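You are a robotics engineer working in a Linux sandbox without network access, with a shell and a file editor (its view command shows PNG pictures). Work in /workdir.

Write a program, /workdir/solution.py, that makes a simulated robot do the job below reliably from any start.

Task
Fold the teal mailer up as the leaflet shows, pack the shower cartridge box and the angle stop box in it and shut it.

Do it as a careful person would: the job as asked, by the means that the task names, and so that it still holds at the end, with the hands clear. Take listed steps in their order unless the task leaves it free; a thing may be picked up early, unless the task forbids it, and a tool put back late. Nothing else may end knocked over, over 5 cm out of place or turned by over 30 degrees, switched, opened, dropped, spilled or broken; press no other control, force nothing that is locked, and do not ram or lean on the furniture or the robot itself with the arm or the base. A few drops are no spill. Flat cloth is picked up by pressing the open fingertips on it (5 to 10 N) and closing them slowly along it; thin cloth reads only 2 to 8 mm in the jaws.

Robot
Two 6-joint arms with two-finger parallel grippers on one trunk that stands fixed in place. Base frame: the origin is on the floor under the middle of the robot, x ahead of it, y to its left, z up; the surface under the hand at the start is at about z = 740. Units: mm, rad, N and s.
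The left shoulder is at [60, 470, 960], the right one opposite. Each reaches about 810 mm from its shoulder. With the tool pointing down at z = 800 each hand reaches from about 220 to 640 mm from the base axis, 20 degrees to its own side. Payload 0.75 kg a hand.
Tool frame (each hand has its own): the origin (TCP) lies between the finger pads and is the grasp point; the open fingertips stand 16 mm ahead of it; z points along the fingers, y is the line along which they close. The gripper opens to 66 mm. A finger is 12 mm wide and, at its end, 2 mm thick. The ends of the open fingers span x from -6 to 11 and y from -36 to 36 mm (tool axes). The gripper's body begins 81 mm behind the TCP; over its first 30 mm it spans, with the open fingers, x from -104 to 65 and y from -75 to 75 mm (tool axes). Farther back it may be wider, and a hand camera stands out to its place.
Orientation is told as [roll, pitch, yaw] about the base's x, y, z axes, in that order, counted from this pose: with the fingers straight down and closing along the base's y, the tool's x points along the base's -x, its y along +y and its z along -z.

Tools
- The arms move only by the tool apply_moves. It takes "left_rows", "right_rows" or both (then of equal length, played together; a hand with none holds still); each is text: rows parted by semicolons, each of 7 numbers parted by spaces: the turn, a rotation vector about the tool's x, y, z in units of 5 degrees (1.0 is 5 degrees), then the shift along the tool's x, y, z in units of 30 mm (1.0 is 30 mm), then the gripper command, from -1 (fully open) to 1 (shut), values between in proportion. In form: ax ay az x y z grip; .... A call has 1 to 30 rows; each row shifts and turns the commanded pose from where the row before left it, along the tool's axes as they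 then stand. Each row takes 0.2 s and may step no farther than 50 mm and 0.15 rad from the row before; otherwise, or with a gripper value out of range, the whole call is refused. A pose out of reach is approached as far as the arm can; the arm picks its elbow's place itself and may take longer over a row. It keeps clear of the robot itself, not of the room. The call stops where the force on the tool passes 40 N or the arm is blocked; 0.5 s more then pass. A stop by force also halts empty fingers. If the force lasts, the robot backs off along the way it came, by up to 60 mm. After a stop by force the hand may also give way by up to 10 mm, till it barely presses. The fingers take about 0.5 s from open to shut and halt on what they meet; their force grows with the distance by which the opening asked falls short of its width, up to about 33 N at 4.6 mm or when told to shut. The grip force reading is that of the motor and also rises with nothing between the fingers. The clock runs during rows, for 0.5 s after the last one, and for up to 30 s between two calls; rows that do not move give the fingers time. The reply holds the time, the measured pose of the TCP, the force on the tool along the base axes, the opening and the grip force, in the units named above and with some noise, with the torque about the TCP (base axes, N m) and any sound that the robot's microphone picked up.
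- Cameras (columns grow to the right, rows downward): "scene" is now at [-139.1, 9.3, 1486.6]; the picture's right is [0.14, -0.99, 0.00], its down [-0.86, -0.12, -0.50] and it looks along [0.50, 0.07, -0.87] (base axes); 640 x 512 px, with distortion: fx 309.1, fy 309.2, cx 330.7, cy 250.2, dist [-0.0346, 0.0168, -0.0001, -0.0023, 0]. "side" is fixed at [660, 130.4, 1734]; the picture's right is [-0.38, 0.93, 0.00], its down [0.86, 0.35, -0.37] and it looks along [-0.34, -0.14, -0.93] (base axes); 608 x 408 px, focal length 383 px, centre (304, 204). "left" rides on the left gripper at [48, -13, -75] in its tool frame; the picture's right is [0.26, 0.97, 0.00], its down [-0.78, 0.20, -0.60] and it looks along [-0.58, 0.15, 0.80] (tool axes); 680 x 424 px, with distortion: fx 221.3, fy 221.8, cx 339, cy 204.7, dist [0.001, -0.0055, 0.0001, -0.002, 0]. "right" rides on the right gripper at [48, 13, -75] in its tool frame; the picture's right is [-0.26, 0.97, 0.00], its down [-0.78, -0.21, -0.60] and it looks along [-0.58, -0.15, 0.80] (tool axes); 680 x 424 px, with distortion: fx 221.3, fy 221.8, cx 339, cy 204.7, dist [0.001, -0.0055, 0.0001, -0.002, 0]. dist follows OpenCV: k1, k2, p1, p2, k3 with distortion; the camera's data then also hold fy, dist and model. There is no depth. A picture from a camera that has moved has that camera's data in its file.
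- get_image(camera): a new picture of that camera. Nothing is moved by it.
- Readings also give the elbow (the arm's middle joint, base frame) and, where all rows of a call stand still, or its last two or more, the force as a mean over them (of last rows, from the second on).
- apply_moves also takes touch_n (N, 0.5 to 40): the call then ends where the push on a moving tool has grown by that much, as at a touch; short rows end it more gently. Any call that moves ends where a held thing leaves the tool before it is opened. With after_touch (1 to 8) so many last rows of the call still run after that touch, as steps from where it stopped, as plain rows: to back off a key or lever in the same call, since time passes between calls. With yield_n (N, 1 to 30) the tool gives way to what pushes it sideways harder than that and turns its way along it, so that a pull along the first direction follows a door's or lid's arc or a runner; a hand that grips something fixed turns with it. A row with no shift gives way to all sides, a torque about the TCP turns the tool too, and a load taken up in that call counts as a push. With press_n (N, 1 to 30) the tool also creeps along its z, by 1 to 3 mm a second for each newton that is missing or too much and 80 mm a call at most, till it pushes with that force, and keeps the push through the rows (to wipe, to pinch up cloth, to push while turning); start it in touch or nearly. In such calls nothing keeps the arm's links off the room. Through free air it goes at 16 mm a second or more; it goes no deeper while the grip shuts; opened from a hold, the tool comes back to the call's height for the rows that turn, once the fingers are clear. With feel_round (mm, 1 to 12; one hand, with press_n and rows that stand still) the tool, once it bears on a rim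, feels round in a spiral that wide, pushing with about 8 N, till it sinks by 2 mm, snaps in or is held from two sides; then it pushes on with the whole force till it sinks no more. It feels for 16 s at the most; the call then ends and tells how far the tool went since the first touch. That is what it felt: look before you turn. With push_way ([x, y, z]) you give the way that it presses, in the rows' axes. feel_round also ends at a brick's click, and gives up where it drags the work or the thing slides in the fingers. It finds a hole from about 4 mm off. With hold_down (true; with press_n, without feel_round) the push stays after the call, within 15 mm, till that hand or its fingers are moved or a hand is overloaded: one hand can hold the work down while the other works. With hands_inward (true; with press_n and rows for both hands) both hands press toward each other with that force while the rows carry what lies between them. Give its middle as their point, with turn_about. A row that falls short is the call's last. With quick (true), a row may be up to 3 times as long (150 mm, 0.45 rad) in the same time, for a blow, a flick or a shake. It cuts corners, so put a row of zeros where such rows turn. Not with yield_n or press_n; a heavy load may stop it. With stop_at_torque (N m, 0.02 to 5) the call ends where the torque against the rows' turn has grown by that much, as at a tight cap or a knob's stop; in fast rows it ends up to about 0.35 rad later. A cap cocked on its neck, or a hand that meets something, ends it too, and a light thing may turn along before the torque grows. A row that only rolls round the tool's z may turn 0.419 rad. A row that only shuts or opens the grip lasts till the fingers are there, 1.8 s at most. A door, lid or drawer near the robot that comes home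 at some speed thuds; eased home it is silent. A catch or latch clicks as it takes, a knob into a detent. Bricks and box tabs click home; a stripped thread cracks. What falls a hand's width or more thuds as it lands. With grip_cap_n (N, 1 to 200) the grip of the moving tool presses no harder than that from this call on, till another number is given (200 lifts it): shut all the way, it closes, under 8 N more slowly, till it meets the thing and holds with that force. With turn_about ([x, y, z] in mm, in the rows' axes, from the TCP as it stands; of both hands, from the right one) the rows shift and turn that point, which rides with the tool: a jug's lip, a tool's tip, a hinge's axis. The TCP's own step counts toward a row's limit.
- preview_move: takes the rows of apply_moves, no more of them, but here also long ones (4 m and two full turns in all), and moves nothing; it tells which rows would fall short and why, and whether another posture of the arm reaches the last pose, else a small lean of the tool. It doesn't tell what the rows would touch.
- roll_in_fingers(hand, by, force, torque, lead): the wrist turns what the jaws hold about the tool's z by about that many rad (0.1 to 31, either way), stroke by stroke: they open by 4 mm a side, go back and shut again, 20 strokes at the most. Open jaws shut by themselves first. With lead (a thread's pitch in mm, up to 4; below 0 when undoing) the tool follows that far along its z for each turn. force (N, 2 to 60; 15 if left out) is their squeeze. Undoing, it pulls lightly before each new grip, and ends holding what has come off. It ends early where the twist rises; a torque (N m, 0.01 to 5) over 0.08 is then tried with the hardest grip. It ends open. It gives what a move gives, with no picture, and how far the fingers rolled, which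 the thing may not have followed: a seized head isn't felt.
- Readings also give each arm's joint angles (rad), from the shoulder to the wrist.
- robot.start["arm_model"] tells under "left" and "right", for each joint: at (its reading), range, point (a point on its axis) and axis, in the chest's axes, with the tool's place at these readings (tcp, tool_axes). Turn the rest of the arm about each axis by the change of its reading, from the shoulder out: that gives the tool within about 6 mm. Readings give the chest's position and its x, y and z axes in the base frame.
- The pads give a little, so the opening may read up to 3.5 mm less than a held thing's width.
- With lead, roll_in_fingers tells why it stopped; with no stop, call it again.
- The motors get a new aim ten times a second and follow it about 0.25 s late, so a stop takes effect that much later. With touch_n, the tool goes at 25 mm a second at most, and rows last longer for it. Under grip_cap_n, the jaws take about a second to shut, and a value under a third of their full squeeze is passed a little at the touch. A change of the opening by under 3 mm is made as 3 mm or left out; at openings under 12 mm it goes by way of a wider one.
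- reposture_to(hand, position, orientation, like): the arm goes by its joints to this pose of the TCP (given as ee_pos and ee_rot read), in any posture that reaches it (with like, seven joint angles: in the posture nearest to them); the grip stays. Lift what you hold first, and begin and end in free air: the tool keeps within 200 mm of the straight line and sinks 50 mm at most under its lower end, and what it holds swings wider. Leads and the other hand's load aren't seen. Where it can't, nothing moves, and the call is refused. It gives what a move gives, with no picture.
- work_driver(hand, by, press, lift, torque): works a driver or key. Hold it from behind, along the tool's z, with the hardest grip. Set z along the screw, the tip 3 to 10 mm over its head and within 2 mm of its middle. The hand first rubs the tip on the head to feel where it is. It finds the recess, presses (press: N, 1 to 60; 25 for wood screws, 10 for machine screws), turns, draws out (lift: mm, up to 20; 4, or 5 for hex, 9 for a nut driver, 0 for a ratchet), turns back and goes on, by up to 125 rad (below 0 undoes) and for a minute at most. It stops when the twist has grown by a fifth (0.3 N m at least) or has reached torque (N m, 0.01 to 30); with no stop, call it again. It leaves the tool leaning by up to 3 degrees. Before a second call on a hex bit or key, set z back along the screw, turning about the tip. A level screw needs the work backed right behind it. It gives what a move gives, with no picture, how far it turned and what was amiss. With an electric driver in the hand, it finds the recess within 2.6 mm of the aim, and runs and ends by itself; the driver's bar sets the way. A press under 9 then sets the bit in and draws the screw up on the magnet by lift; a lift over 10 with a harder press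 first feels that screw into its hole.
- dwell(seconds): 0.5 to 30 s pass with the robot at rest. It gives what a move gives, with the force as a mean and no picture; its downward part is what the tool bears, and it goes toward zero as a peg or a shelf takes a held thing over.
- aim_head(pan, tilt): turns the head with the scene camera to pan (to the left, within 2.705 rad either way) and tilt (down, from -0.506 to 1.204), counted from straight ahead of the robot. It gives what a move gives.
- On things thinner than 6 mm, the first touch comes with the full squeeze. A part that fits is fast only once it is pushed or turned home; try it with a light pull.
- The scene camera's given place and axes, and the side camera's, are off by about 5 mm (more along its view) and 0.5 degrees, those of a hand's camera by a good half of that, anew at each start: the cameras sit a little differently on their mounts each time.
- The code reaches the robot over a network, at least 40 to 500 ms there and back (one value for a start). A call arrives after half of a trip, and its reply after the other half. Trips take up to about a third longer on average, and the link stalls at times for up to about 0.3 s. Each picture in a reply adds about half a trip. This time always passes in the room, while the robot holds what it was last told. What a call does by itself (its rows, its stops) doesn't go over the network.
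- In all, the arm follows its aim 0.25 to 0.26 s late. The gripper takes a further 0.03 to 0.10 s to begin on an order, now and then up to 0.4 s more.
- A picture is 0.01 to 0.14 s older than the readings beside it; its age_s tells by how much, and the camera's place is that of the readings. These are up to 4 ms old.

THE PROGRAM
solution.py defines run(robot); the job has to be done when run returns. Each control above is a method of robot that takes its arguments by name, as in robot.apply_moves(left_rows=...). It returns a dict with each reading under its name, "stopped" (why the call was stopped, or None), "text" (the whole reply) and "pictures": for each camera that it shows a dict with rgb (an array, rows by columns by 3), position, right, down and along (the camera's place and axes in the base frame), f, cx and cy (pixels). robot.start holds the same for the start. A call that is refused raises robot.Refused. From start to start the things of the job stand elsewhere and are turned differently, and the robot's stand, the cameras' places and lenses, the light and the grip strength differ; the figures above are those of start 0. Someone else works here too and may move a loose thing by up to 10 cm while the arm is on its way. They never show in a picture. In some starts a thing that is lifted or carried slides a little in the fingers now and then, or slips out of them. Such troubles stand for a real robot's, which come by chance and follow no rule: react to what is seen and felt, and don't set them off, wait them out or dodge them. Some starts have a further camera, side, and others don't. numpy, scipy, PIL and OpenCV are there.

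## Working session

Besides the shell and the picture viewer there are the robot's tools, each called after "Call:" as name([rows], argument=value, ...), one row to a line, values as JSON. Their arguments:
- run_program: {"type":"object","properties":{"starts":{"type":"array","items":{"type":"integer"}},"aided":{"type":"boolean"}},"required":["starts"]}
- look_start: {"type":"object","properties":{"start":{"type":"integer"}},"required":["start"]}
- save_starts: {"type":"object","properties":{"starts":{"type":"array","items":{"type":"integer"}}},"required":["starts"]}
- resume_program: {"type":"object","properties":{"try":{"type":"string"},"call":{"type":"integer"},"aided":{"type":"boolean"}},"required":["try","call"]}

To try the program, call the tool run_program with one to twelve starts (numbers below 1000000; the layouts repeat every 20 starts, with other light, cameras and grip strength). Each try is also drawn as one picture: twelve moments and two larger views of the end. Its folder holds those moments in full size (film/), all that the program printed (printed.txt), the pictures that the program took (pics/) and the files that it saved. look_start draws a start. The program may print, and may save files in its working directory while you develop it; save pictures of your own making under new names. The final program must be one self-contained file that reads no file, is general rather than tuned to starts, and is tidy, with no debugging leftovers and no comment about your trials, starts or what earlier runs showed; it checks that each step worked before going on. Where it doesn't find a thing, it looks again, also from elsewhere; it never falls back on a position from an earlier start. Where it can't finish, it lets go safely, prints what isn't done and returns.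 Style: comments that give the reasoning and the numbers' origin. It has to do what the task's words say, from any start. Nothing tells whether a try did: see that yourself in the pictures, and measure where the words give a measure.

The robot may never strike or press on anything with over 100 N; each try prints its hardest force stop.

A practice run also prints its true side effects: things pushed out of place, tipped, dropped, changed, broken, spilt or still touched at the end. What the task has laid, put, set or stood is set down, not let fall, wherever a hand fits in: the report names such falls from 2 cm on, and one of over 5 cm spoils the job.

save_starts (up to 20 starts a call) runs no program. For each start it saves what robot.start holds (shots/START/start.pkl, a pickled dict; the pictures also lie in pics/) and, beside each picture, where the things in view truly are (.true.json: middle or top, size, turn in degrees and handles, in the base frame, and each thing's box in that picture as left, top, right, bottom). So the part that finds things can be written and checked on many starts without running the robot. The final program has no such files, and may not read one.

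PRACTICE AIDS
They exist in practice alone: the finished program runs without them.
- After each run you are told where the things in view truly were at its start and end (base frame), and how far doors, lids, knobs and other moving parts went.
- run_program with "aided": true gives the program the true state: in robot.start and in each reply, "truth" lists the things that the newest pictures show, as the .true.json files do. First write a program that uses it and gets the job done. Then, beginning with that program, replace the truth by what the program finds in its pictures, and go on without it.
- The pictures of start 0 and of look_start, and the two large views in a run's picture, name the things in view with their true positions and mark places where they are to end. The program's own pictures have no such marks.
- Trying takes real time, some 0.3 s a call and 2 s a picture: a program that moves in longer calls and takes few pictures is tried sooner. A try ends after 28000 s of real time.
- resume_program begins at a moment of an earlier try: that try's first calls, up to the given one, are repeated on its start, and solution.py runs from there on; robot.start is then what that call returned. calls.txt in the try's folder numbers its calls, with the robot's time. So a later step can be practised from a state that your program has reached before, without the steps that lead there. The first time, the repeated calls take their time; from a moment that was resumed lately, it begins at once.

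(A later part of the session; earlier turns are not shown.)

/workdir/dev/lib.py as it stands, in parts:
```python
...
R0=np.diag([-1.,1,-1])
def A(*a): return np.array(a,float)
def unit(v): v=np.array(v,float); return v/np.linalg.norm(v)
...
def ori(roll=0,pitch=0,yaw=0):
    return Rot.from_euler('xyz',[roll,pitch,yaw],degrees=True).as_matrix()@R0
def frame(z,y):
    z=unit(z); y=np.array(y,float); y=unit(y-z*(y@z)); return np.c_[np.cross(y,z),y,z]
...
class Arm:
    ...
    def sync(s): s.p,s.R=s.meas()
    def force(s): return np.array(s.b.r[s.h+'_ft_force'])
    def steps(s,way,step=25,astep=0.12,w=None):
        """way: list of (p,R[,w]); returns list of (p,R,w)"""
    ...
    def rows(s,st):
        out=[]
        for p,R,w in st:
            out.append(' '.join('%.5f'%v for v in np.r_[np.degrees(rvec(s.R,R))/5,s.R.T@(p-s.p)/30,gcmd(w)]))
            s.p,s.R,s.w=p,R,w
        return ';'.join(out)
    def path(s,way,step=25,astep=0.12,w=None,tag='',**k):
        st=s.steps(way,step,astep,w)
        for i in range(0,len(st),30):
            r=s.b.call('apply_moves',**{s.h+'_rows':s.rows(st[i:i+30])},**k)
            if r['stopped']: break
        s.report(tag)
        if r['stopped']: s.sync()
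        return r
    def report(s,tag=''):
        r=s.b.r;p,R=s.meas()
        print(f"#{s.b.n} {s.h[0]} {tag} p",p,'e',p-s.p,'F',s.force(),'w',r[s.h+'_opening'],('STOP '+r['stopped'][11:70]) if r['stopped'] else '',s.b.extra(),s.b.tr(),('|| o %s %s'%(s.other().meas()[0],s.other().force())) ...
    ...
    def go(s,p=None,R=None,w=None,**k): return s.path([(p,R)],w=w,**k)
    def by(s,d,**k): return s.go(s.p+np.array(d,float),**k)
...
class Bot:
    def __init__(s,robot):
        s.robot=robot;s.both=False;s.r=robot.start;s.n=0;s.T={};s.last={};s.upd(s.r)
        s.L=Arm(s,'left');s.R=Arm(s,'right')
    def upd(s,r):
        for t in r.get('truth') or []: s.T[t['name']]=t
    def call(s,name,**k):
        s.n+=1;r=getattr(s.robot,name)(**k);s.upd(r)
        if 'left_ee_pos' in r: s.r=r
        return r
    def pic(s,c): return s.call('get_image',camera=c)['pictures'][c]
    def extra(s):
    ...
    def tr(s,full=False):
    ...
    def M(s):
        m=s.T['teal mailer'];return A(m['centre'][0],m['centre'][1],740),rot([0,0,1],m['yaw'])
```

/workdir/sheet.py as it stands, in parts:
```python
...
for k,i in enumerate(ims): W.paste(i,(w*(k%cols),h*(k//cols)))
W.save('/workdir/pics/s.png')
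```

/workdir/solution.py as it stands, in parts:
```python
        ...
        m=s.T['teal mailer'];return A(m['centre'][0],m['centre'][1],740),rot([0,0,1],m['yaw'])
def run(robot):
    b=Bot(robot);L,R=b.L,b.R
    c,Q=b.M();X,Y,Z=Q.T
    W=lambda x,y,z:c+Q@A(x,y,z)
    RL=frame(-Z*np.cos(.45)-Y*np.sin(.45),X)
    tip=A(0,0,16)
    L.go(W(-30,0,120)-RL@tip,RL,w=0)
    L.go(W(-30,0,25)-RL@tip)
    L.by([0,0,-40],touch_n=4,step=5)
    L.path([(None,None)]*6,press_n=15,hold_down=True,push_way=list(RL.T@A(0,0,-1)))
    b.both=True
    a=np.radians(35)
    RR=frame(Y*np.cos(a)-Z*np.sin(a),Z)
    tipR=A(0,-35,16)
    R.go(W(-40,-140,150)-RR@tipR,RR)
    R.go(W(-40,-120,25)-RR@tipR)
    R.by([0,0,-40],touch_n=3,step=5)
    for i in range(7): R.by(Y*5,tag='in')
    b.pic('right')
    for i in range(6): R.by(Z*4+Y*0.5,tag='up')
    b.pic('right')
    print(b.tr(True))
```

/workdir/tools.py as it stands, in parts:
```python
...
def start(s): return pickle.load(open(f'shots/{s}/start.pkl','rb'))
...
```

```bash
cd /workdir; python3 - <<'EOF'
s=open('dev/lib.py').read()
s=s.replace("""        s.L=Arm(s,'left');s.R=Arm(s,'right')
""","""        s.L=Arm(s,'left');s.R=Arm(s,'right');s.S={};s.snaps={}
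        if 'SNAP' in globals():
            import base64
            d=pickle.loads(base64.b64decode(SNAP));s.n=d['n'];s.T=d['T'];s.S=d['S'];s.r=d['r'];s.upd(robot.start)
            (s.L.p,s.L.R,s.L.w),(s.R.p,s.R.R,s.R.w)=d['arms']
    def snap(s):
        r={k:v for k,v in s.r.items() if k not in('pictures','truth','arm_model')}
        with open('state.pkl','ab') as f: pickle.dump(dict(n=s.n,T=s.T,S=s.S,r=r,arms=[(a.p,a.R,a.w) for a in (s.L,s.R)]),f)
""")
s=s.replace("        s.n+=1;r=getattr","        s.snap();s.n+=1;r=getattr")
s+='''
def run(robot):
    b=Bot(robot)
    try: main(b)
    finally: b.snap();print(b.tr(True))
'''
open('dev/lib.py','w').write(s)
EOF
cat > mk.sh <<'EOF'
#!/bin/bash
# mk.sh dev/x.py [run call]
cd /workdir; cat dev/lib.py $1 > solution.py
if [ -n "$2" ]; then python3 - "$2" "$3" <<'PY' >> solution.py
import sys,pickle,base64,glob
f=open(glob.glob(f'/workdir/runs/{sys.argv[1]}*/**/state.pkl',recursive=True)[0],'rb')
best=None
while True:
    try: d=pickle.load(f)
    except EOFError: break
    if d['n']==int(sys.argv[2]): best=d
print('SNAP=%r'%base64.b64encode(pickle.dumps(best)))
assert best
PY
fi
python3 -m py_compile solution.py
EOF
cat > dev/p2.py <<'EOF'
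def main(b):
    L,R=b.L,b.R
    c,Q=b.M();X,Y,Z=Q.T
    W=lambda x,y,z:c+Q@A(x,y,z)
    RL=frame(-Z*np.cos(.45)-Y*np.sin(.45),X)
    tip=A(0,0,16)
    L.go(W(-40,15,120)-RL@tip,RL,w=0)
    L.go(W(-40,15,25)-RL@tip)
    L.by([0,0,-40],touch_n=4,step=5)
    L.path([(None,None)]*6,press_n=20,hold_down=True,push_way=list(RL.T@A(0,0,-1)))
    c,Q=b.M();X,Y,Z=Q.T
    a=np.radians(35)
    RR=frame(Y*np.cos(a)-Z*np.sin(a),Z)
    tipR=A(0,-35,16)
    R.go(W(-40,-140,150)-RR@tipR,RR)
    R.go(W(-40,-115,25)-RR@tipR)
    R.by([0,0,-40],touch_n=3,step=5)
    for i in range(4): R.by(Y*5,tag='in')
    p0=R.p.copy()
    def arc(t,r=50): t=np.radians(t);return p0+Y*(50-r*np.cos(t))+Z*(r*np.sin(t))
    R.by(Z*10)
    for t in range(20,61,8): R.go(arc(t)+Z*8,tag=str(t))
    b.pic('right')
    R.by(-Y*30,tag='off',step=6)
    R.by(-Y*30,tag='off',step=6)
    b.call('dwell',seconds=10);print(b.tr())
    b.pic('right')
EOF
./mk.sh dev/p2.py
```

```text
(no output)
```

Call:
run_program(starts=[6], aided=true)

```text
start 6: the program ran to its end; ended at 40 s after 23 calls; force stops 0; side effects: return box is still touched; picture: runs/005_start6/film.png
truly, at the start (base frame, mm): teal mailer middle [391.0, -81.0, 741.0], turned -11.0 degrees; shower cartridge box middle [489.0, 262.0, 757.0], turned -20.0 degrees; teal mailer inside top [392.0, -77.0, 743.0], turned -11.0 degrees; angle stop box middle [365.0, -397.0, 756.0], turned -121.0 degrees; teal mailer left lid wing middle [322.0, 89.0, 741.0], turned to 0.0 degrees (shut 90.0, open 0.0); teal mailer lid middle [420.0, 69.0, 741.0], turned to -0.0 degrees (shut 90.0, open 0.0); teal mailer left back ear middle [295.0, 15.0, 741.0], turned to 0.0 degrees (shut 90.0, open 0.0); teal mailer tuck flap middle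 [434.0, 139.0, 741.0], turned to -0.0 degrees (shut 90.0, open 0.0); teal mailer back wall middle [406.0, -5.0, 741.0], turned to -0.0 degrees (shut 90.0, open 0.0); teal mailer left outer wall middle [274.0, -58.0, 741.0], turned to -0.0 degrees (shut 90.0, open 0.0); teal mailer left wall top middle [246.0, -53.0, 741.0], turned to -0.0 degrees (shut 90.0, open 0.0); teal mailer right lid wing middle [519.0, 51.0, 741.0], turned to 0.0 degrees (shut 90.0, open 0.0); teal mailer left inner wall middle [219.0, -48.0, 741.0], turned to -0.0 degrees (shut 90.0, open 0.0); teal mailer right back ear middle [516.0, -27.0, 741.0], turned to 0.0 degrees (shut 90.0, open 0.0); teal mailer left front ear middle [267.0, -134.0, 741.0], turned to -0.0 degrees (shut 90.0, open 0.0); teal mailer front wall middle [377.0, -156.0, 741.0], turned to 0.0 degrees (shut 90.0, open 0.0)
truly, at the end (base frame, mm): teal mailer middle [398.0, -88.0, 741.0], turned -10.0 degrees; shower cartridge box middle [489.0, 262.0, 757.0], turned -20.0 degrees; teal mailer inside top [399.0, -84.0, 743.0], turned -10.0 degrees; angle stop box middle [365.0, -397.0, 756.0], turned -121.0 degrees; teal mailer back wall middle [411.0, -12.0, 742.0], turned to 0.0 degrees (shut 90.0, open 0.0); teal mailer left outer wall middle [281.0, -67.0, 742.0], turned to 0.1 degrees (shut 90.0, open 0.0); teal mailer left back ear middle [301.0, 6.0, 742.0], turned to 0.0 degrees (shut 90.0, open 0.0); teal mailer front wall middle [385.0, -163.0, 744.0], turned to 5.4 degrees (shut 90.0, open 0.0); teal mailer left wall top middle [252.0, -62.0, 742.0], turned to -0.0 degrees (shut 90.0, open 0.0); teal mailer left front ear middle [274.0, -143.0, 744.0], turned to 0.0 degrees (shut 90.0, open 0.0); teal mailer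 lid middle [424.0, 62.0, 742.0], turned to -0.0 degrees (shut 90.0, open 0.0); teal mailer left inner wall middle [225.0, -58.0, 742.0], turned to -0.0 degrees (shut 90.0, open 0.0); teal mailer left lid wing middle [326.0, 80.0, 742.0], turned to 0.0 degrees (shut 90.0, open 0.0); teal mailer right outer wall middle [515.0, -109.0, 742.0], turned to 0.0 degrees (shut 90.0, open 0.0); teal mailer right back ear middle [522.0, -33.0, 742.0], turned to 0.0 degrees (shut 90.0, open 0.0); teal mailer right front ear middle [495.0, -182.0, 744.0], turned to 0.0 degrees (shut 90.0, open 0.0)
truly, parts that move: teal mailer left lid wing turns from 90 (shut) to 0 (open) degrees: 0 at the start, 0 to 0 on the way, 0 at the end; teal mailer lid turns from 90 (shut) to 0 (open) degrees: -0 at the start, -0 to -0 on the way, -0 at the end; teal mailer left back ear turns from 90 (shut) to 0 (open) degrees: 0 at the start, 0 to 0 on the way, 0 at the end; teal mailer tuck flap turns from 90 (shut) to 0 (open) degrees: -0 at the start, -0 to -0 on the way, -0 at the end; teal mailer back wall turns from 90 (shut) to 0 (open) degrees: -0 at the start, -0 to -0 on the way, 0 at the end; teal mailer left outer wall turns from 90 (shut) to 0 (open) degrees: -0 at the start, -0 to 0.1 on the way, 0.1 at the end; teal mailer left wall top turns from 90 (shut) to 0 (open) degrees: -0 at the start, -0 to -0 on the way, -0 at the end; teal mailer right lid wing turns from 90 (shut) to 0 (open) degrees: 0 at the start, 0 to 0 on the way, 0 at the end
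#1 l  p [353.2 -51.8 875.7] e [-2.7  0.   1.3] F [-3.4  4.7  0.2] w 0.0   M=(391 -81 741 y-11 t0) 
#2 l  p [356.4 -54.5 784.2] e [ 0.5 -2.7  4.8] F [ 0.  -0.2  1.8] w 0.0    
#3 l  p [356.2 -53.8 756.8] e [ 0.3 -2.  17.4] F [-0.2 -0.3  0.2] w 0.0 STOP row 8 (left hand): the force on the tool changed by as much   
#4 l  p [360.3 -60.9 756.1] e [ 4.1 -7.1 -0.7] F [-5.   8.5 19.2] w 0.0   M=(395 -88 741 y-10 t0) 
#5 r  p [ 332.3 -209.   931.4] e [-0.2  3.1  3.6] F [ 0.9 -0.1  1.2] w 66.0    
#6 r  p [ 335.4 -186.9  804.3] e [-1.4  0.5  1.5] F [-2.3 -1.3  3.2] w 66.0   M=(396 -89 741 y-10 t0) 
#7 r  p [ 336.5 -186.2  772.2] e [-0.3  1.2  9.4] F [-1.1 -1.9  3.4] w 65.3 STOP row 8 (right hand): the force on the tool changed by as muc   
#8 r in p [ 337.1 -181.3  773. ] e [-0.3 -0.   0.8] F [-1.9 -1.9  2.9] w 66.0    
#9 r in p [ 340.1 -181.   772.2] e [ 1.9 -4.6  0. ] F [-3.1 -8.   4.7] w 66.0    
#10 r in p [ 343.1 -181.1  772.2] e [ 4.  -9.7  0. ] F [ -7.3 -14.8  10.3] w 66.0    
#11 r in p [ 348.1 -180.   772.3] e [  8.1 -13.5   0.1] F [ -5.3 -15.5  11.2] w 66.0   lo=0 M=(398 -87 741 y-10 t0) 
#12 r  p [ 346.9 -179.5  772.6] e [  6.9 -13.   -9.6] F [  1.9 -10.6  -3.7] w 66.0    
#13 r 20 p [ 347.8 -178.   783.3] e [  7.3 -14.5 -14. ] F [ 2.2 -9.7 -7. ] w 66.0   F=11 
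#14 r 28 p [ 348.4 -176.4  789.7] e [  7.4 -15.7 -14. ] F [  1.4 -10.8  -6.8] w 66.0   F=19 
#15 r 36 p [ 339.8 -160.   801.5] e [-1.8 -2.9 -8.1] F [-1.5  0.2 -2.4] w 66.0   F=5 
#16 r 44 p [ 339.3 -155.1  807.1] e [-3.1 -2.4 -7.8] F [-1.  -1.2 -3.7] w 66.0    
#17 r 52 p [ 340.  -150.3  812. ] e [-3.3 -2.7 -7.6] F [-1.2 -1.1 -3.5] w 66.0   M=(398 -88 741 y-10 t0) 
#18 r 60 p [ 341.6 -144.4  816.1] e [-2.7 -2.5 -7.4] F [-0.7 -1.7 -2.6] w 66.0    
#20 r off p [ 338.  -167.4  819.4] e [-1.1  4.  -4.1] F [ 2.   2.8 -3.7] w 66.0    
#21 r off p [ 334.6 -196.7  821.5] e [ 0.7  4.3 -2. ] F [ 3.5  2.9 -3.6] w 66.0    

lw=0 lid=-0 lbe=0 tk=-0 B=0 lo=0 lt=-0 rw=0 li=-0 rbe=0 lfe=0 F=5 ro=0 rfe=0 M=(398 -88 741 y-10 t0)
```

```bash
cd /workdir; ls runs/005*
```

```text
calls.txt
film
film.png
pics
printed.txt
solution.py
state.pkl
```

```bash
cd /workdir; cat > dev/p3.py <<'EOF'
def main(b):
    L,R=b.L,b.R
    c,Q=b.M();X,Y,Z=Q.T
    W=lambda x,y,z:c+Q@A(x,y,z)
    RR=R.R
    off=A(0,0,-3)   # tip reading at table contact
    def T(x,y,z): return W(x,y,z)-RR@A(0,-35,16)+A(0,0,-5)
    R.go(T(-40,-125,15));R.go(T(-40,-115,-3),step=6)
    R.go(T(-40,-85,-3),step=6,tag='under')
    R.go(T(-40,-85,20),step=6,tag='up')
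    def arc(t,r=35): t=np.radians(t);return T(-40,-51.5-r*np.cos(t),r*np.sin(t)+5)
    for top in (50,75,95,115,135,155):
        R.path([(arc(t),None) for t in range(max(top-40,35),top+1,5)],tag=f'fold {top}')
        R.go(T(-40,-110,max(15,min(35,top*.3))),tag='rel',step=10)
        if top in (95,135): b.call('dwell',seconds=20);print(b.tr())
        if top==50: R.go(T(-40,-110,3));R.go(T(-40,-85,10))
    b.pic('right')
EOF
./mk.sh dev/p3.py 005 23
```

```text
(no output)
```

Call:
resume_program(try="005_start6", call=23, aided=true)

```text
start 6: the program ran to its end; ended at 118 s after 21 calls; force stops 0; side effects: return box is still touched; picture: runs/006_start6/film.png
truly, at the start (base frame, mm): teal mailer middle [391.0, -81.0, 741.0], turned -11.0 degrees; shower cartridge box middle [489.0, 262.0, 757.0], turned -20.0 degrees; teal mailer inside top [392.0, -77.0, 743.0], turned -11.0 degrees; angle stop box middle [365.0, -397.0, 756.0], turned -121.0 degrees; teal mailer left lid wing middle [322.0, 89.0, 741.0], turned to 0.0 degrees (shut 90.0, open 0.0); teal mailer lid middle [420.0, 69.0, 741.0], turned to -0.0 degrees (shut 90.0, open 0.0); teal mailer left back ear middle [295.0, 15.0, 741.0], turned to 0.0 degrees (shut 90.0, open 0.0); teal mailer tuck flap middle [434.0, 139.0, 741.0], turned to -0.0 degrees (shut 90.0, open 0.0); teal mailer back wall middle [406.0, -5.0, 741.0], turned to -0.0 degrees (shut 90.0, open 0.0); teal mailer left outer wall middle [274.0, -58.0, 741.0], turned to -0.0 degrees (shut 90.0, open 0.0); teal mailer left wall top middle [246.0, -53.0, 741.0], turned to -0.0 degrees (shut 90.0, open 0.0); teal mailer right lid wing middle [519.0, 51.0, 741.0], turned to 0.0 degrees (shut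 90.0, open 0.0); teal mailer left inner wall middle [219.0, -48.0, 741.0], turned to -0.0 degrees (shut 90.0, open 0.0); teal mailer right back ear middle [516.0, -27.0, 741.0], turned to 0.0 degrees (shut 90.0, open 0.0); teal mailer left front ear middle [267.0, -134.0, 741.0], turned to -0.0 degrees (shut 90.0, open 0.0); teal mailer front wall middle [377.0, -156.0, 741.0], turned to 0.0 degrees (shut 90.0, open 0.0)
truly, at the end (base frame, mm): teal mailer middle [408.0, -80.0, 741.0], turned -9.0 degrees; shower cartridge box middle [489.0, 262.0, 757.0], turned -20.0 degrees; teal mailer inside top [408.0, -76.0, 743.0], turned -9.0 degrees; angle stop box middle [365.0, -397.0, 756.0], turned -121.0 degrees; teal mailer back wall middle [419.0, -4.0, 742.0], turned to 0.0 degrees (shut 90.0, open 0.0); teal mailer front wall middle [396.0, -155.0, 745.0], turned to 7.6 degrees (shut 90.0, open 0.0); teal mailer left outer wall middle [290.0, -62.0, 742.0], turned to 0.4 degrees (shut 90.0, open 0.0); teal mailer left back ear middle [308.0, 12.0, 742.0], turned to 0.1 degrees (shut 90.0, open 0.0); teal mailer left front ear middle [285.0, -137.0, 745.0], turned to 0.0 degrees (shut 90.0, open 0.0); teal mailer left wall top middle [262.0, -57.0, 742.0], turned to -0.0 degrees (shut 90.0, open 0.0); teal mailer lid middle [431.0, 71.0, 742.0], turned to -0.0 degrees (shut 90.0, open 0.0); teal mailer left inner wall middle [234.0, -53.0, 742.0], turned to -0.0 degrees (shut 90.0, open 0.0); teal mailer left lid wing middle [332.0, 87.0, 742.0], turned to 0.0 degrees (shut 90.0, open 0.0); teal mailer right outer wall middle [525.0, -98.0, 742.0], turned to 0.1 degrees (shut 90.0, open 0.0); teal mailer right back ear middle [530.0, -22.0, 742.0], turned to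 0.0 degrees (shut 90.0, open 0.0); teal mailer right front ear middle [507.0, -172.0, 745.0], turned to 0.0 degrees (shut 90.0, open 0.0)
truly, parts that move: teal mailer left lid wing turns from 90 (shut) to 0 (open) degrees: 0 at the start, 0 to 0 on the way, 0 at the end; teal mailer lid turns from 90 (shut) to 0 (open) degrees: -0 at the start, -0 to -0 on the way, -0 at the end; teal mailer left back ear turns from 90 (shut) to 0 (open) degrees: 0 at the start, 0 to 0.1 on the way, 0.1 at the end; teal mailer tuck flap turns from 90 (shut) to 0 (open) degrees: -0 at the start, -0 to -0 on the way, -0 at the end; teal mailer back wall turns from 90 (shut) to 0 (open) degrees: -0 at the start, -0 to 3.2 on the way, 0 at the end; teal mailer left outer wall turns from 90 (shut) to 0 (open) degrees: -0 at the start, -0 to 0.7 on the way, 0.4 at the end; teal mailer left wall top turns from 90 (shut) to 0 (open) degrees: -0 at the start, -0 to -0 on the way, -0 at the end; teal mailer right lid wing turns from 90 (shut) to 0 (open) degrees: 0 at the start, 0 to 0 on the way, 0 at the end
#24 r  p [ 336.2 -196.7  788.6] e [-2.2  0.8  0.7] F [-2.9 -1.5  2.5] w 66.0   lo=0 F=5 M=(398 -88 741 y-10 t0) 
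#25 r  p [ 339.5 -188.3  772.3] e [-0.6 -0.6  2.4] F [-4.3 -4.6  7.9] w 65.6    
#26 r under p [ 350.5 -165.6  772.5] e [ 5.2 -7.5  2.6] F [-2.  -5.9  4.5] w 66.0   F=12 
#27 r up p [ 348.3 -161.5  783.8] e [ 3.  -3.4 -9.1] F [  3.7  -0.5 -10.3] w 66.0   B=1 lo=0 F=22 ro=0 M=(398 -89 743 y-10 t1) 
#28 r fold 50 p [ 349.4 -159.6  791. ] e [  2.2 -12.3 -13.7] F [ 1.4 -5.  -8.4] w 66.0   B=3 lo=1 F=26 ro=0 M=(398 -89 744 y-10 t3) 
#29 r rel p [ 343.1 -178.5  790.1] e [2.1 4.3 2.2] F [0.9 1.9 2.4] w 66.0   B=0 lo=1 F=8 ro=1 M=(398 -89 741 y-10 t0) 
#30 r  p [ 340.1 -180.6  778.5] e [-0.9  2.2  2.6] F [ 0.5 -0.1  4.1] w 66.0   F=6 
#31 r  p [ 347.3 -176.   775.4] e [  2.  -17.9  -7.5] F [ -6.9 -16.2   4.8] w 66.0   B=0 lo=0 F=2 ro=0 M=(403 -84 741 y-9 t0) 
#32 r fold 75 p [ 345.7 -137.   802.9] e [-3.9 -2.9 -8.8] F [-1.2 -1.4 -2.6] w 66.0   lbe=0 lo=0 F=8 ro=0 M=(407 -78 741 y-9 t0) 
#33 r rel p [ 342.4 -178.6  796. ] e [1.4 4.2 0.6] F [ 1.5  1.3 -0.6] w 66.0    
#34 r fold 95 p [ 350.5 -124.7  809.1] e [-1.2 -2.6 -3.6] F [-1.6 -1.8 -0.7] w 66.0    
#35 r rel p [ 341.7 -179.2  797.6] e [ 0.7  3.6 -3.8] F [ 2.9  1.9 -3.8] w 66.0    
M=(407 -79 741 y-9 t0)
#37 r fold 115 p [ 353.9 -112.5  809.8] e [ 0.2 -1.9  0.2] F [-3.  -3.   2.4] w 66.0    
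#38 r rel p [ 342.6 -179.7  802.8] e [ 1.6  3.1 -4.6] F [ 3.   1.6 -3.2] w 66.0    
#39 r fold 135 p [ 355.7 -103.6  803.5] e [ 0.3 -2.8  0.9] F [-2.8 -1.8  1.7] w 66.0    
#40 r rel p [ 341.9 -179.9  802.9] e [ 0.9  2.9 -5. ] F [ 2.6  2.6 -2.6] w 66.0    
M=(408 -80 741 y-9 t0)
#42 r fold 155 p [356.4 -95.5 793.7] e [-0.2 -1.6  1. ] F [-2.6 -2.5  2.1] w 66.0    
#43 r rel p [ 341.9 -178.7  804.1] e [ 0.9  4.1 -3.8] F [ 2.8  1.6 -2.7] w 66.0    
lw=0 lid=-0 lbe=0 tk=-0 B=0 lo=0 lt=-0 rw=0 li=-0 rbe=0 lfe=0 F=8 ro=0 rfe=0 M=(408 -80 741 y-9 t0)
```

```bash
cd /workdir; cat > dev/p3.py <<'EOF'
def main(b):
    L,R=b.L,b.R
    c,Q=b.M();X,Y,Z=Q.T
    W=lambda x,y,z:c+Q@A(x,y,z)
    RL=frame(-Z*np.cos(.6)-Y*np.sin(.6),X)
    tip=A(0,0,16)
    L.go(W(-40,-20,120)-RL@tip,RL,w=0)
    L.go(W(-40,-20,25)-RL@tip)
    L.by([0,0,-40],touch_n=4,step=5)
    L.path([(None,None)]*6,press_n=20,hold_down=True,push_way=list(RL.T@A(0,0,-1)))
    c,Q=b.M();X,Y,Z=Q.T
    a=np.radians(35)
    RR=frame(Y*np.cos(a)-Z*np.sin(a),Z)
    def T(x,y,z): return W(x,y,z)-RR@A(0,-35,16)+A(0,0,-3)
    R.go(T(-40,-140,150),RR)
    R.go(T(-40,-115,25))
    R.by([0,0,-40],touch_n=3,step=5)
    R.by(Y*20,step=5,tag='in')
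    R.by(Z*28+Y*2,step=4,tag='lift')
    R.by(-Y*25,step=8,tag='off')
    R.go(T(-40,-115,-4),step=6)
    R.go(T(-40,-80,-4),step=6,tag='under')
    def arc(t,r=35): t=np.radians(t);return T(-40,-51.5-r*np.cos(t)+8*np.sin(t),r*np.sin(t)+10*np.cos(t))
    last=20
    for top in (50,75,95,115,135,155):
        R.path([(arc(t),None) for t in range(last,top+1,5)],tag=f'fold {top}',step=6)
        F=b.T['teal mailer front wall']['now']
        R.path([(arc(t),None) for t in range(top,int(F*.3)-25,-8)],tag=f'rel',step=6)
        last=int(F*.3)-15
        if top in (95,135): b.call('dwell',seconds=20);print(b.tr())
    b.pic('right')
EOF
./mk.sh dev/p3.py
```

```text
(no output)
```

Call:
run_program(starts=[6], aided=true)

```text
start 6: the program ran to its end; ended at 124 s after 29 calls; force stops 0; side effects: return box is still touched; return box front is still touched; picture: runs/007_start6/film.png
truly, at the start (base frame, mm): teal mailer middle [391.0, -81.0, 741.0], turned -11.0 degrees; shower cartridge box middle [489.0, 262.0, 757.0], turned -20.0 degrees; teal mailer inside top [392.0, -77.0, 743.0], turned -11.0 degrees; angle stop box middle [365.0, -397.0, 756.0], turned -121.0 degrees; teal mailer left lid wing middle [322.0, 89.0, 741.0], turned to 0.0 degrees (shut 90.0, open 0.0); teal mailer lid middle [420.0, 69.0, 741.0], turned to -0.0 degrees (shut 90.0, open 0.0); teal mailer left back ear middle [295.0, 15.0, 741.0], turned to 0.0 degrees (shut 90.0, open 0.0); teal mailer tuck flap middle [434.0, 139.0, 741.0], turned to -0.0 degrees (shut 90.0, open 0.0); teal mailer back wall middle [406.0, -5.0, 741.0], turned to -0.0 degrees (shut 90.0, open 0.0); teal mailer left outer wall middle [274.0, -58.0, 741.0], turned to -0.0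 degrees (shut 90.0, open 0.0); teal mailer left wall top middle [246.0, -53.0, 741.0], turned to -0.0 degrees (shut 90.0, open 0.0); teal mailer right lid wing middle [519.0, 51.0, 741.0], turned to 0.0 degrees (shut 90.0, open 0.0); teal mailer left inner wall middle [219.0, -48.0, 741.0], turned to -0.0 degrees (shut 90.0, open 0.0); teal mailer right back ear middle [516.0, -27.0, 741.0], turned to 0.0 degrees (shut 90.0, open 0.0); teal mailer left front ear middle [267.0, -134.0, 741.0], turned to -0.0 degrees (shut 90.0, open 0.0); teal mailer front wall middle [377.0, -156.0, 741.0], turned to 0.0 degrees (shut 90.0, open 0.0)
truly, at the end (base frame, mm): teal mailer middle [410.0, -81.0, 741.0], turned -9.0 degrees; shower cartridge box middle [489.0, 262.0, 757.0], turned -20.0 degrees; teal mailer inside top [410.0, -77.0, 743.0], turned -9.0 degrees; angle stop box middle [365.0, -397.0, 756.0], turned -121.0 degrees; teal mailer front wall middle [397.0, -156.0, 741.0], turned to 0.0 degrees (shut 90.0, open 0.0); teal mailer left front ear middle [287.0, -137.0, 742.0], turned to 0.0 degrees (shut 90.0, open 0.0); teal mailer left outer wall middle [292.0, -62.0, 742.0], turned to 0.1 degrees (shut 90.0, open 0.0); teal mailer back wall middle [422.0, -5.0, 742.0], turned to 0.0 degrees (shut 90.0, open 0.0); teal mailer left wall top middle [264.0, -57.0, 742.0], turned to -0.0 degrees (shut 90.0, open 0.0); teal mailer left back ear middle [311.0, 12.0, 742.0], turned to 0.1 degrees (shut 90.0, open 0.0); teal mailer left inner wall middle [236.0, -53.0, 742.0], turned to -0.0 degrees (shut 90.0, open 0.0); teal mailer right outer wall middle [527.0, -100.0, 742.0], turned to 0.1 degrees (shut 90.0, open 0.0); teal mailer right front ear middle [508.0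, -173.0, 742.0], turned to 0.0 degrees (shut 90.0, open 0.0); teal mailer right back ear middle [532.0, -24.0, 742.0], turned to 0.1 degrees (shut 90.0, open 0.0); teal mailer lid middle [434.0, 70.0, 742.0], turned to -0.0 degrees (shut 90.0, open 0.0); teal mailer right wall top middle [556.0, -104.0, 742.0], turned to -0.0 degrees (shut 90.0, open 0.0)
truly, parts that move: teal mailer left lid wing turns from 90 (shut) to 0 (open) degrees: 0 at the start, 0 to 0 on the way, 0 at the end; teal mailer lid turns from 90 (shut) to 0 (open) degrees: -0 at the start, -0 to -0 on the way, -0 at the end; teal mailer left back ear turns from 90 (shut) to 0 (open) degrees: 0 at the start, 0 to 0.1 on the way, 0.1 at the end; teal mailer tuck flap turns from 90 (shut) to 0 (open) degrees: -0 at the start, -0 to -0 on the way, -0 at the end; teal mailer back wall turns from 90 (shut) to 0 (open) degrees: -0 at the start, -0 to -0 on the way, 0 at the end; teal mailer left outer wall turns from 90 (shut) to 0 (open) degrees: -0 at the start, -0 to 0.2 on the way, 0.1 at the end; teal mailer left wall top turns from 90 (shut) to 0 (open) degrees: -0 at the start, -0 to -0 on the way, -0 at the end; teal mailer right lid wing turns from 90 (shut) to 0 (open) degrees: 0 at the start, 0 to 0 on the way, 0 at the end
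-4.1  5.8  0.1] w 0.0   M=(391 -81 741 y-11 t0) 
#2 l  p [348.8 -85.6 781.8] e [-0.8 -1.5  3.6] F [-1.4  1.6  1.9] w 0.0    
#3 l  p [347.8 -83.7 761.2] e [-1.8  0.4 23. ] F [ 1.1 -2.2 -2.3] w 0.0 STOP row 5 (left hand): the force on the tool changed by as much   
#4 l  p [352.4 -92.1 755.4] e [ 4.6 -8.4 -5.8] F [-4.1  6.8 14.5] w 0.0   M=(396 -88 741 y-10 t0) 
#5 r  p [ 333.2 -208.7  928.1] e [-0.3  3.4  3.3] F [1.  1.3 1.6] w 66.0   M=(398 -92 741 y-10 t0) 
#6 r  p [ 336.6 -186.6  801.4] e [-1.2  0.8  1.6] F [-1.7 -2.4  2.7] w 66.0    
#7 r  p [ 337.6 -186.   772.2] e [-0.2  1.4 12.4] F [-1.5 -2.5  3.9] w 65.3 STOP row 8 (right hand): the force on the tool changed by as muc   
#8 r in p [ 351.9 -181.9  772.4] e [ 10.8 -15.6   0.2] F [ -4.3 -15.4  11.2] w 66.0   lbe=0 lo=0 F=0 M=(401 -89 741 y-10 t0) 
#9 r lift p [ 349.1 -178.6  787.2] e [  7.7 -14.3 -13. ] F [ 3.4 -7.8 -7.4] w 66.0   F=16 
#10 r off p [ 336.8 -185.7  796.5] e [-0.3  3.3 -3.7] F [ 2.8  1.9 -4.2] w 66.0   F=0 
#11 r  p [ 335.6 -187.   772.5] e [-2.2  0.4  1.7] F [-3.2 -2.5  5.8] w 66.0    
#12 r under p [ 359.2 -172.5  772.2] e [ 15.3 -19.5   1.4] F [ -5.4 -18.8  12.4] w 66.0   lo=0 rbe=0 F=0 ro=0 M=(407 -79 742 y-9 t0) 
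#13 r fold 50 p [ 343.3 -144.7  799.6] e [-2.7 -3.7 -8.5] F [-1.  -0.9 -3.2] w 66.0   F=0 M=(407 -79 741 y-9 t0) 
#14 r rel p [ 342.7 -157.5  775. ] e [-0.   2.3  4. ] F [-1.7 -2.   6.2] w 65.6   F=-0 
#15 r fold 75 p [ 347.1 -129.9  806.2] e [-1.5 -3.7 -5. ] F [-1.1 -1.4 -1.5] w 66.0   M=(407 -80 741 y-9 t0) 
#16 r rel p [ 341.5 -157.9  774.7] e [-1.2  2.   3.1] F [-1.7 -1.4  5.2] w 66.0    
#17 r fold 95 p [ 350.2 -116.2  808.7] e [-0.6 -2.1 -0.1] F [-2.6 -2.6  1.9] w 66.0    
#18 r rel p [ 341.5 -158.5  776. ] e [-1.2  1.7  1.8] F [-0.5 -0.1  2.9] w 66.0    
M=(407 -81 741 y-9 t0)
#20 r fold 115 p [ 351.5 -107.4  802.6] e [-1.2 -4.2  0.3] F [-2.5 -2.9  1.6] w 66.0    
#21 r rel p [ 341.6 -158.6  775.2] e [-1.1  1.3  3.6] F [-1.7 -1.8  5.3] w 66.0    
#23 r fold 135 p [355.  -98.9 795.8] e [ 0.8 -3.9  3.3] F [-3.2 -3.6  5.2] w 66.0    
#24 r rel p [ 341.9 -158.4  776.2] e [-0.8  1.8  2. ] F [-0.4 -0.3  2.7] w 66.0    
M=(408 -82 741 y-9 t0)
#27 r fold 155 p [358.5 -95.7 794.4] e [ 3.5 -5.4 13.8] F [-15.6 -26.4  24.9] w 66.0   lo=0 F=0 M=(409 -81 741 y-9 t0) 
#28 r rel p [ 342.1 -158.6  775. ] e [-0.6  1.3  3.4] F [-0.8 -0.6  3.9] w 66.0   F=0 M=(410 -81 741 y-9 t0) 
lw=0 lid=-0 lbe=0 tk=-0 B=0 lo=0 lt=-0 rw=0 li=-0 rbe=0 lfe=0 F=0 ro=0 rfe=0 rt=-0 M=(410 -81 741 y-9 t0)
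```

```bash
cd /workdir
python3 - <<'EOF'
s=open('dev/lib.py').read()
s=s.replace("        s.snap();s.n+=1;r=getattr","        s.n+=1;r=getattr")
s=s.replace("        if 'left_ee_pos' in r: s.r=r\n","        if 'left_ee_pos' in r: s.r=r\n        s.snap()\n")
s=s.replace("        if r['stopped']: s.sync()\n","        if r['stopped']: s.sync();s.b.snap()\n")
open('dev/lib.py','w').write(s)
EOF
cat > dev/p4.py <<'EOF'
def main(b):
    L,R=b.L,b.R
    rng=np.random.default_rng(0)
    def both(pl,Rl,pr,Rr,n=None):
        a=L.steps([(pl,Rl)],w=0);c=R.steps([(pr,Rr)],w=0)
        n=max(len(a),len(c));a+=[a[-1]]*(n-len(a));c+=[c[-1]]*(n-len(c))
        r=b.call('apply_moves',left_rows=L.rows(a),right_rows=R.rows(c))
        if r['stopped']: print(r['stopped'])
    for (p,Rl,Rr) in [(A(330,170,880),ori(0,0,-60),ori(0,0,60)),(A(380,130,860),ori(0,-45,-90),ori(0,-45,90))]:
        for i in range(30):
            s=[30,10,4][i%3]
            d=rng.normal(size=(2,3))*s*.6;q=[Rot.from_rotvec(rng.normal(size=3)*s*.004).as_matrix() for k in (0,1)]
            both(p+d[0],q[0]@Rl,p*A(1,-1,1)+d[1],q[1]@Rr)
    both(A(330,300,900),ori(0,0,-60),A(330,-270,900),ori(0,0,60))
    both(A(330,300,770),None,A(330,-270,770),None)
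    b.both=True
    for z in (755,745,735,725,735,745): both(A(330,300,z),None,A(330,-270,z),None);L.report()
    both(A(330,300,730),None,A(330,-270,730),None);L.report()
    R.by([0,0,60]);R.by([0,0,10]);L.go();R.by([0,0,10]);b.call('dwell',seconds=3);R.report()
    for d in ([10,0,0],[10,0,0],[-20,0,0],[-20,0,0],[20,0,0],[0,10,0],[0,10,0],[0,-20,0],[0,-20,0]): L.by(d)
EOF
./mk.sh dev/p4.py
```

```text
(no output)
```

Call:
run_program(starts=[6])

```text
start 6: the program ran to its end; ended at 95 s after 83 calls; force stops 2, the hardest at 74 N; side effects: none; picture: runs/008_start6/film.png
truly, at the start (base frame, mm): teal mailer middle [391.0, -81.0, 741.0], turned -11.0 degrees; shower cartridge box middle [489.0, 262.0, 757.0], turned -20.0 degrees; teal mailer inside top [392.0, -77.0, 743.0], turned -11.0 degrees; angle stop box middle [365.0, -397.0, 756.0], turned -121.0 degrees; teal mailer left lid wing middle [322.0, 89.0, 741.0], turned to 0.0 degrees (shut 90.0, open 0.0); teal mailer lid middle [420.0, 69.0, 741.0], turned to -0.0 degrees (shut 90.0, open 0.0); teal mailer left back ear middle [295.0, 15.0, 741.0], turned to 0.0 degrees (shut 90.0, open 0.0); teal mailer tuck flap middle [434.0, 139.0, 741.0], turned to -0.0 degrees (shut 90.0, open 0.0); teal mailer back wall middle [406.0, -5.0, 741.0], turned to -0.0 degrees (shut 90.0, open 0.0); teal mailer left outer wall middle [274.0, -58.0, 741.0], turned to -0.0 degrees (shut 90.0, open 0.0); teal mailer left wall top middle [246.0, -53.0, 741.0], turned to -0.0 degrees (shut 90.0, open 0.0); teal mailer right lid wing middle [519.0, 51.0, 741.0], turned to 0.0 degrees (shut 90.0, open 0.0); teal mailer left inner wall middle [219.0, -48.0, 741.0], turned to -0.0 degrees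 (shut 90.0, open 0.0); teal mailer right back ear middle [516.0, -27.0, 741.0], turned to 0.0 degrees (shut 90.0, open 0.0); teal mailer left front ear middle [267.0, -134.0, 741.0], turned to -0.0 degrees (shut 90.0, open 0.0); teal mailer front wall middle [377.0, -156.0, 741.0], turned to 0.0 degrees (shut 90.0, open 0.0)
truly, at the end (base frame, mm): teal mailer middle [391.0, -81.0, 741.0], turned -11.0 degrees; shower cartridge box middle [489.0, 262.0, 757.0], turned -20.0 degrees; teal mailer inside top [392.0, -77.0, 743.0], turned -11.0 degrees; angle stop box middle [365.0, -397.0, 756.0], turned -121.0 degrees; teal mailer front wall middle [377.0, -156.0, 741.0], turned to 0.0 degrees (shut 90.0, open 0.0); teal mailer left front ear middle [267.0, -134.0, 741.0], turned to -0.0 degrees (shut 90.0, open 0.0); teal mailer tuck flap middle [434.0, 139.0, 741.0], turned to -0.0 degrees (shut 90.0, open 0.0); teal mailer left lid wing middle [322.0, 89.0, 741.0], turned to 0.0 degrees (shut 90.0, open 0.0); teal mailer right front ear middle [487.0, -176.0, 741.0], turned to -0.0 degrees (shut 90.0, open 0.0); teal mailer lid middle [420.0, 69.0, 741.0], turned to -0.0 degrees (shut 90.0, open 0.0); teal mailer left outer wall middle [274.0, -58.0, 741.0], turned to -0.0 degrees (shut 90.0, open 0.0); teal mailer left wall top middle [246.0, -53.0, 741.0], turned to -0.0 degrees (shut 90.0, open 0.0); teal mailer right outer wall middle [508.0, -103.0, 741.0], turned to -0.0 degrees (shut 90.0, open 0.0); teal mailer left inner wall middle [219.0, -48.0, 741.0], turned to -0.0 degrees (shut 90.0, open 0.0); teal mailer left back ear middle [295.0, 15.0, 741.0], turned to 0.0 degrees (shut 90.0, open 0.0); teal mailer right wall top middle [536.0, -108.0,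 741.0], turned to -0.0 degrees (shut 90.0, open 0.0)
truly, parts that move: teal mailer left lid wing turns from 90 (shut) to 0 (open) degrees: 0 at the start, 0 to 0 on the way, 0 at the end; teal mailer lid turns from 90 (shut) to 0 (open) degrees: -0 at the start, -0 to -0 on the way, -0 at the end; teal mailer left back ear turns from 90 (shut) to 0 (open) degrees: 0 at the start, 0 to 0 on the way, 0 at the end; teal mailer tuck flap turns from 90 (shut) to 0 (open) degrees: -0 at the start, -0 to -0 on the way, -0 at the end; teal mailer back wall turns from 90 (shut) to 0 (open) degrees: -0 at the start, -0 to -0 on the way, -0 at the end; teal mailer left outer wall turns from 90 (shut) to 0 (open) degrees: -0 at the start, -0 to -0 on the way, -0 at the end; teal mailer left wall top turns from 90 (shut) to 0 (open) degrees: -0 at the start, -0 to -0 on the way, -0 at the end; teal mailer right lid wing turns from 90 (shut) to 0 (open) degrees: 0 at the start, 0 to 0 on the way, 0 at the end
3. ] w 0.0  stops so far: 1, the hardest at 74 N  || o [ 330.1 -269.1  760.1] [ 1.1  0.5 -2.9]
#69 l  p [332.8 296.  754.9] e [ 2.8 -4.  24.9] F [-3.9  2.  14.4] w 0.0  stops so far: 1, the hardest at 74 N  || o [ 333.  -267.4  755.6] [-2.9 -1.8 10.9]
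#70 r  p [ 326.8 -271.6  805. ] e [-3.2 -1.6 15. ] F [-0.1 -0.1 -3.3] w 0.0  stops so far: 1, the hardest at 74 N  || o [332.7 296.1 754.9] [-4.4  2.1 17.1]
#71 r  p [ 326.4 -271.8  814.8] e [-3.6 -1.8 14.8] F [-0.8 -1.3 -2.1] w 0.0  stops so far: 1, the hardest at 74 N  || o [332.7 296.1 754.9] [-3.6  2.5 16.5]
#72 l  p [332.7 296.1 754.9] e [ 2.7 -3.9 24.9] F [-5.3  2.1 16.4] w 0.0  stops so far: 1, the hardest at 74 N  || o [ 326.6 -271.6  815.3] [-0.2 -0.2 -2.6]
#73 r  p [ 326.  -272.1  824.4] e [-4.  -2.1 14.4] F [-0.8 -0.7 -2.8] w 0.0  stops so far: 1, the hardest at 74 N  || o [332.7 296.1 754.9] [-5.4  2.  17.1]
#74 r  p [ 326.7 -271.7  825.2] e [-3.3 -1.7 15.2] F [-0.4 -0.4 -2.2] w 0.0  stops so far: 1, the hardest at 74 N  || o [332.7 296.1 754.9] [-5.5  1.5 16. ]
#75 l  p [333.3 296.3 754.7] e [-6.7 -3.7 24.7] F [-15.6   4.6  25.4] w 0.0  stops so far: 1, the hardest at 74 N  || o [ 326.9 -271.5  825.4] [ 0.3 -1.4 -2.9]
#76 l  p [333.7 296.6 754.8] e [-16.3  -3.4  24.8] F [-0.3 -1.4  4.8] w 0.0 STOP row 1 (left hand): the force on the tool passed its limit a stops so far: 2, the hardest at 74 N  || o [ 327.3 -271.4  825.6] [0.9 0.5 0.6]
#77 l  p [318.8 296.6 755. ] e [5.1 0.  0.2] F [ 4.1 -0.3  0.7] w 0.3  stops so far: 2, the hardest at 74 N  || o [ 327.3 -271.4  825.6] [0.5 0.4 0.2]
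#78 l  p [301.1 296.2 755.1] e [ 7.4 -0.4  0.3] F [ 5.4 -2.2  0.5] w 0.3  stops so far: 2, the hardest at 74 N  || o [ 327.3 -271.4  825.6] [ 0.3  0.  -0.4]
#79 l  p [312.3 296.2 756. ] e [-1.4 -0.4  1.2] F [-2.1  1.6  1.5] w 0.0  stops so far: 2, the hardest at 74 N  || o [ 327.2 -271.4  825.5] [ 0.5 -0.4  0.5]
#80 l  p [315.3 304.5 755.2] e [ 1.6 -2.1  0.4] F [ 0.4 -1.5 -0.6] w 0.0  stops so far: 2, the hardest at 74 N  || o [ 327.2 -271.4  825.5] [0.6 0.  0.5]
#81 l  p [315.4 310.3 755.2] e [ 1.7 -6.3  0.4] F [ 2.2 -3.7  0. ] w 0.0  stops so far: 2, the hardest at 74 N  || o [ 327.2 -271.4  825.5] [0.  0.9 1. ]
#82 l  p [313.8 298.6 756.1] e [0.1 2.  1.3] F [-2.5  1.3  1.2] w 0.0  stops so far: 2, the hardest at 74 N  || o [ 327.2 -271.4  825.5] [-0.5 -0.1 -1.3]
#83 l  p [314.5 279.  755.7] e [0.8 2.4 0.9] F [-1.5  2.   1.2] w 0.0  stops so far: 2, the hardest at 74 N  || o [ 327.2 -271.4  825.5] [-0.5  0.5  0.2]
```

```bash
cd /workdir; head -c 1800 runs/008_start6/printed.txt; cat > dev/kin.py <<'EOF'
class Kin:
    """product of exponentials from robot.start['arm_model'] (six real joints)"""
    def __init__(s,start,h):
        m=start['arm_model'][h];J=[0,1,3,4,5,6]
        C=np.array(start.get('chest position',[0,0,960]),float)
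        s.at=np.array(m['at'])[J];s.rng=np.array(m['range'])[J]
        s.pt=np.array(m['point'],float)[J]+C;s.ax=np.array([unit(m['axis'][j]) for j in J])
        s.tcp=np.array(m['tcp'])+C;s.R=Rot.from_matrix(np.array(m['tool_axes']).T).as_matrix()
    def fk(s,q,jac=False):
        R=np.eye(3);t=np.zeros(3);ax=[];pt=[]
        for a,p,d in zip(s.ax,s.pt,q-s.at):
            ax.append(R@a);pt.append(R@p+t)
            Q=Rot.from_rotvec(a*d).as_matrix();t=t+R@(p-Q@p);R=R@Q
        P=R@s.tcp+t
        if not jac: return P,R@s.R
        ax=np.array(ax);pt=np.array(pt)
        return P,R@s.R,np.r_[np.cross(ax,P-pt).T,ax.T],pt
    def ik(s,p,R,q):
        q=np.array(q,float)
        for i in range(40):
            P,Q,J,_=s.fk(q,True)
            e=np.r_[p-P,Rot.from_matrix(R@Q.T).as_rotvec()*200];J=J*np.r_[1,1,1,200,200,200][:,None]
            if np.abs(e).max()<1e-3: break
            d=np.linalg.solve(J.T@J+np.eye(6)*min(100,e@e*.01+1e-3),J.T@e);q+=d*min(1,.3/np.abs(d).max())
        return q,np.abs(e).max()
EOF
cat >> tools.py <<'EOF'
def snaps(run):
    f=open(glob.glob(f'/workdir/runs/{run}*/state.pkl')[0],'rb');o={}
    while True:
        try: d=pickle.load(f)
        except EOFError: return o
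        o[d['n']]=d
EOF
cat > /tmp/a.py <<'EOF'
import sys;sys.path.insert(0,'/workdir')
from tools import *
exec(open('/workdir/dev/lib.py').read());exec(open('/workdir/dev/kin.py').read())
S=snaps('008');st=start(6)
import matplotlib;matplotlib.use('Agg');import matplotlib.pyplot as plt
fig,ax=plt.subplots(6,4,figsize=(18,12))
for hi,h in enumerate(('left','right')):
    K=Kin(st,h);E=[];D=[];Tq=[];fe=[];ql=None
    for n in range(1,66):
        r=S[n]['r'];q=np.array(r[h+'_joint angles'])[[0,1,3,4,5,6]]
        p=np.array(r[h+'_ee_pos']);R=Rot.from_euler('xyz',r[h+'_ee_rot']).as_matrix()@R0
        P,Q,J,_=K.fk(q,True);fe.append(P-p)
        q,_=K.ik(p,R,q)
        qc,e=K.ik(*S[n]['arms'][hi][:2],q)
        if ql is not None:
            E.append(qc-q);D.append(q-ql);Tq.append(J.T@np.r_[np.array(r[h+'_ft_force'])/1000,r[h+'_moment']])
        ql=q
    print('fk err',np.abs(fe).max(0))
    E,D,Tq=map(np.array,(E,D,Tq))
    for j in range(6):
        ax[j,hi*2].plot(np.clip(D[:,j],-.1,.1),E[:,j],'.');ax[j,hi*2].grid()
        ax[j,hi*2+1].plot(E[:,j],Tq[:,j],'.');ax[j,hi*2+1].grid()
plt.tight_layout();plt.savefig('/workdir/pics/s.png',dpi=80)
EOF
python3 /tmp/a.py
```

```text
#63 l  p [332.6 296.7 759.7] e [ 2.6 -3.3  4.7] F [ 0.5 -0.7  1.5] w 0.0    || o [ 331.5 -267.9  758.1] [-0.1 -1.1  1.5]
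#64 l  p [332.3 297.  754.8] e [ 2.3 -3.   9.8] F [-4.8  4.7 22.5] w 0.0    || o [ 331.6 -268.1  755.6] [-5.4 -5.9 25.6]
stopped in row 1 (left hand): the force on the tool passed its limit at 74 N (the readings are from after the stop); the commanded pose is now the measured one
#65 l  p [332.1 297.  754.9] e [ 2.1 -3.  19.9] F [-6.3  2.1 20.6] w 0.0 STOP row 1 (left hand): the force on the tool passed its limit a stops so far: 1, the hardest at 74 N  || o [ 331.5 -268.1  755.8] [-0.8  1.6  7.5]
#66 l  p [332.2 296.5 754.7] e [ 2.2 -3.5 29.7] F [-10.6   7.8  31.1] w 0.0  stops so far: 1, the hardest at 74 N  || o [ 331.8 -268.1  755.5] [-8.5 -7.  31.9]
#67 l  p [331.6 296.5 755.3] e [ 1.6 -3.5 20.3] F [-3.4  0.4  4.8] w 0.0  stops so far: 1, the hardest at 74 N  || o [ 331.3 -268.1  755.9] [-1.9 -0.8  6.5]
#68 l  p [330.  297.6 759.8] e [ 0.  -2.4 14.8] F [ 0.4 -1.8 -3. ] w 0.0  stops so far: 1, the hardest at 74 N  || o [ 330.1 -269.1  760.1] [ 1.1  0.5 -2.9]
#69 l  p [332.8 296.  754.9] e [ 2.8 -4.  24.9] F [-3.9  2.  14.4] w 0.0  stops so far: 1, the hardest at 74 N  || o [ 333.  -267.4  755.6] [-2.9 -1.8 10.9]
#70 r  p [ 326.8 -271.6  805. ] e [-3.2 -1.6 15. ] F [-0.1 -0.1 -3.3] w 0.0  stops so far: 1, the hardest at 74 N  || o [332.7 296.1 754.9] [-4.4  2.1 17.1]
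#71 r  p [ 326.4 -271.8  814.8] e [-3.6 -1.8 14.8] F [-0.8 -1.3 -2.1] w 0.0  stops so far: 1, the hardest at 74 N  || o [332.7 296.1 754.9] [-3.6  2.5 16.5]
#72 l  p [332.7 296.1 754.9] e [ 2.7 -3.9 24.9] F [-5.3  2.1 16.4] w 0.0  stops so far: 1, the hardest at 74 N  || o [ 326.6 -271.6  815.3] [-0.2 -0.2 -2.6]
#73 r  p [ 326.  -272.1  824.4] e [-4.  -2.1 14.4] F [-0.8 -0.7 -2.8] w 0.0Traceback (most recent call last):
  File "/tmp/a.py", line 5, in <module>
    import matplotlib;matplotlib.use('Agg');import matplotlib.pyplot as plt
    ^^^^^^^^^^^^^^^^^
ModuleNotFoundError: No module named 'matplotlib'
```

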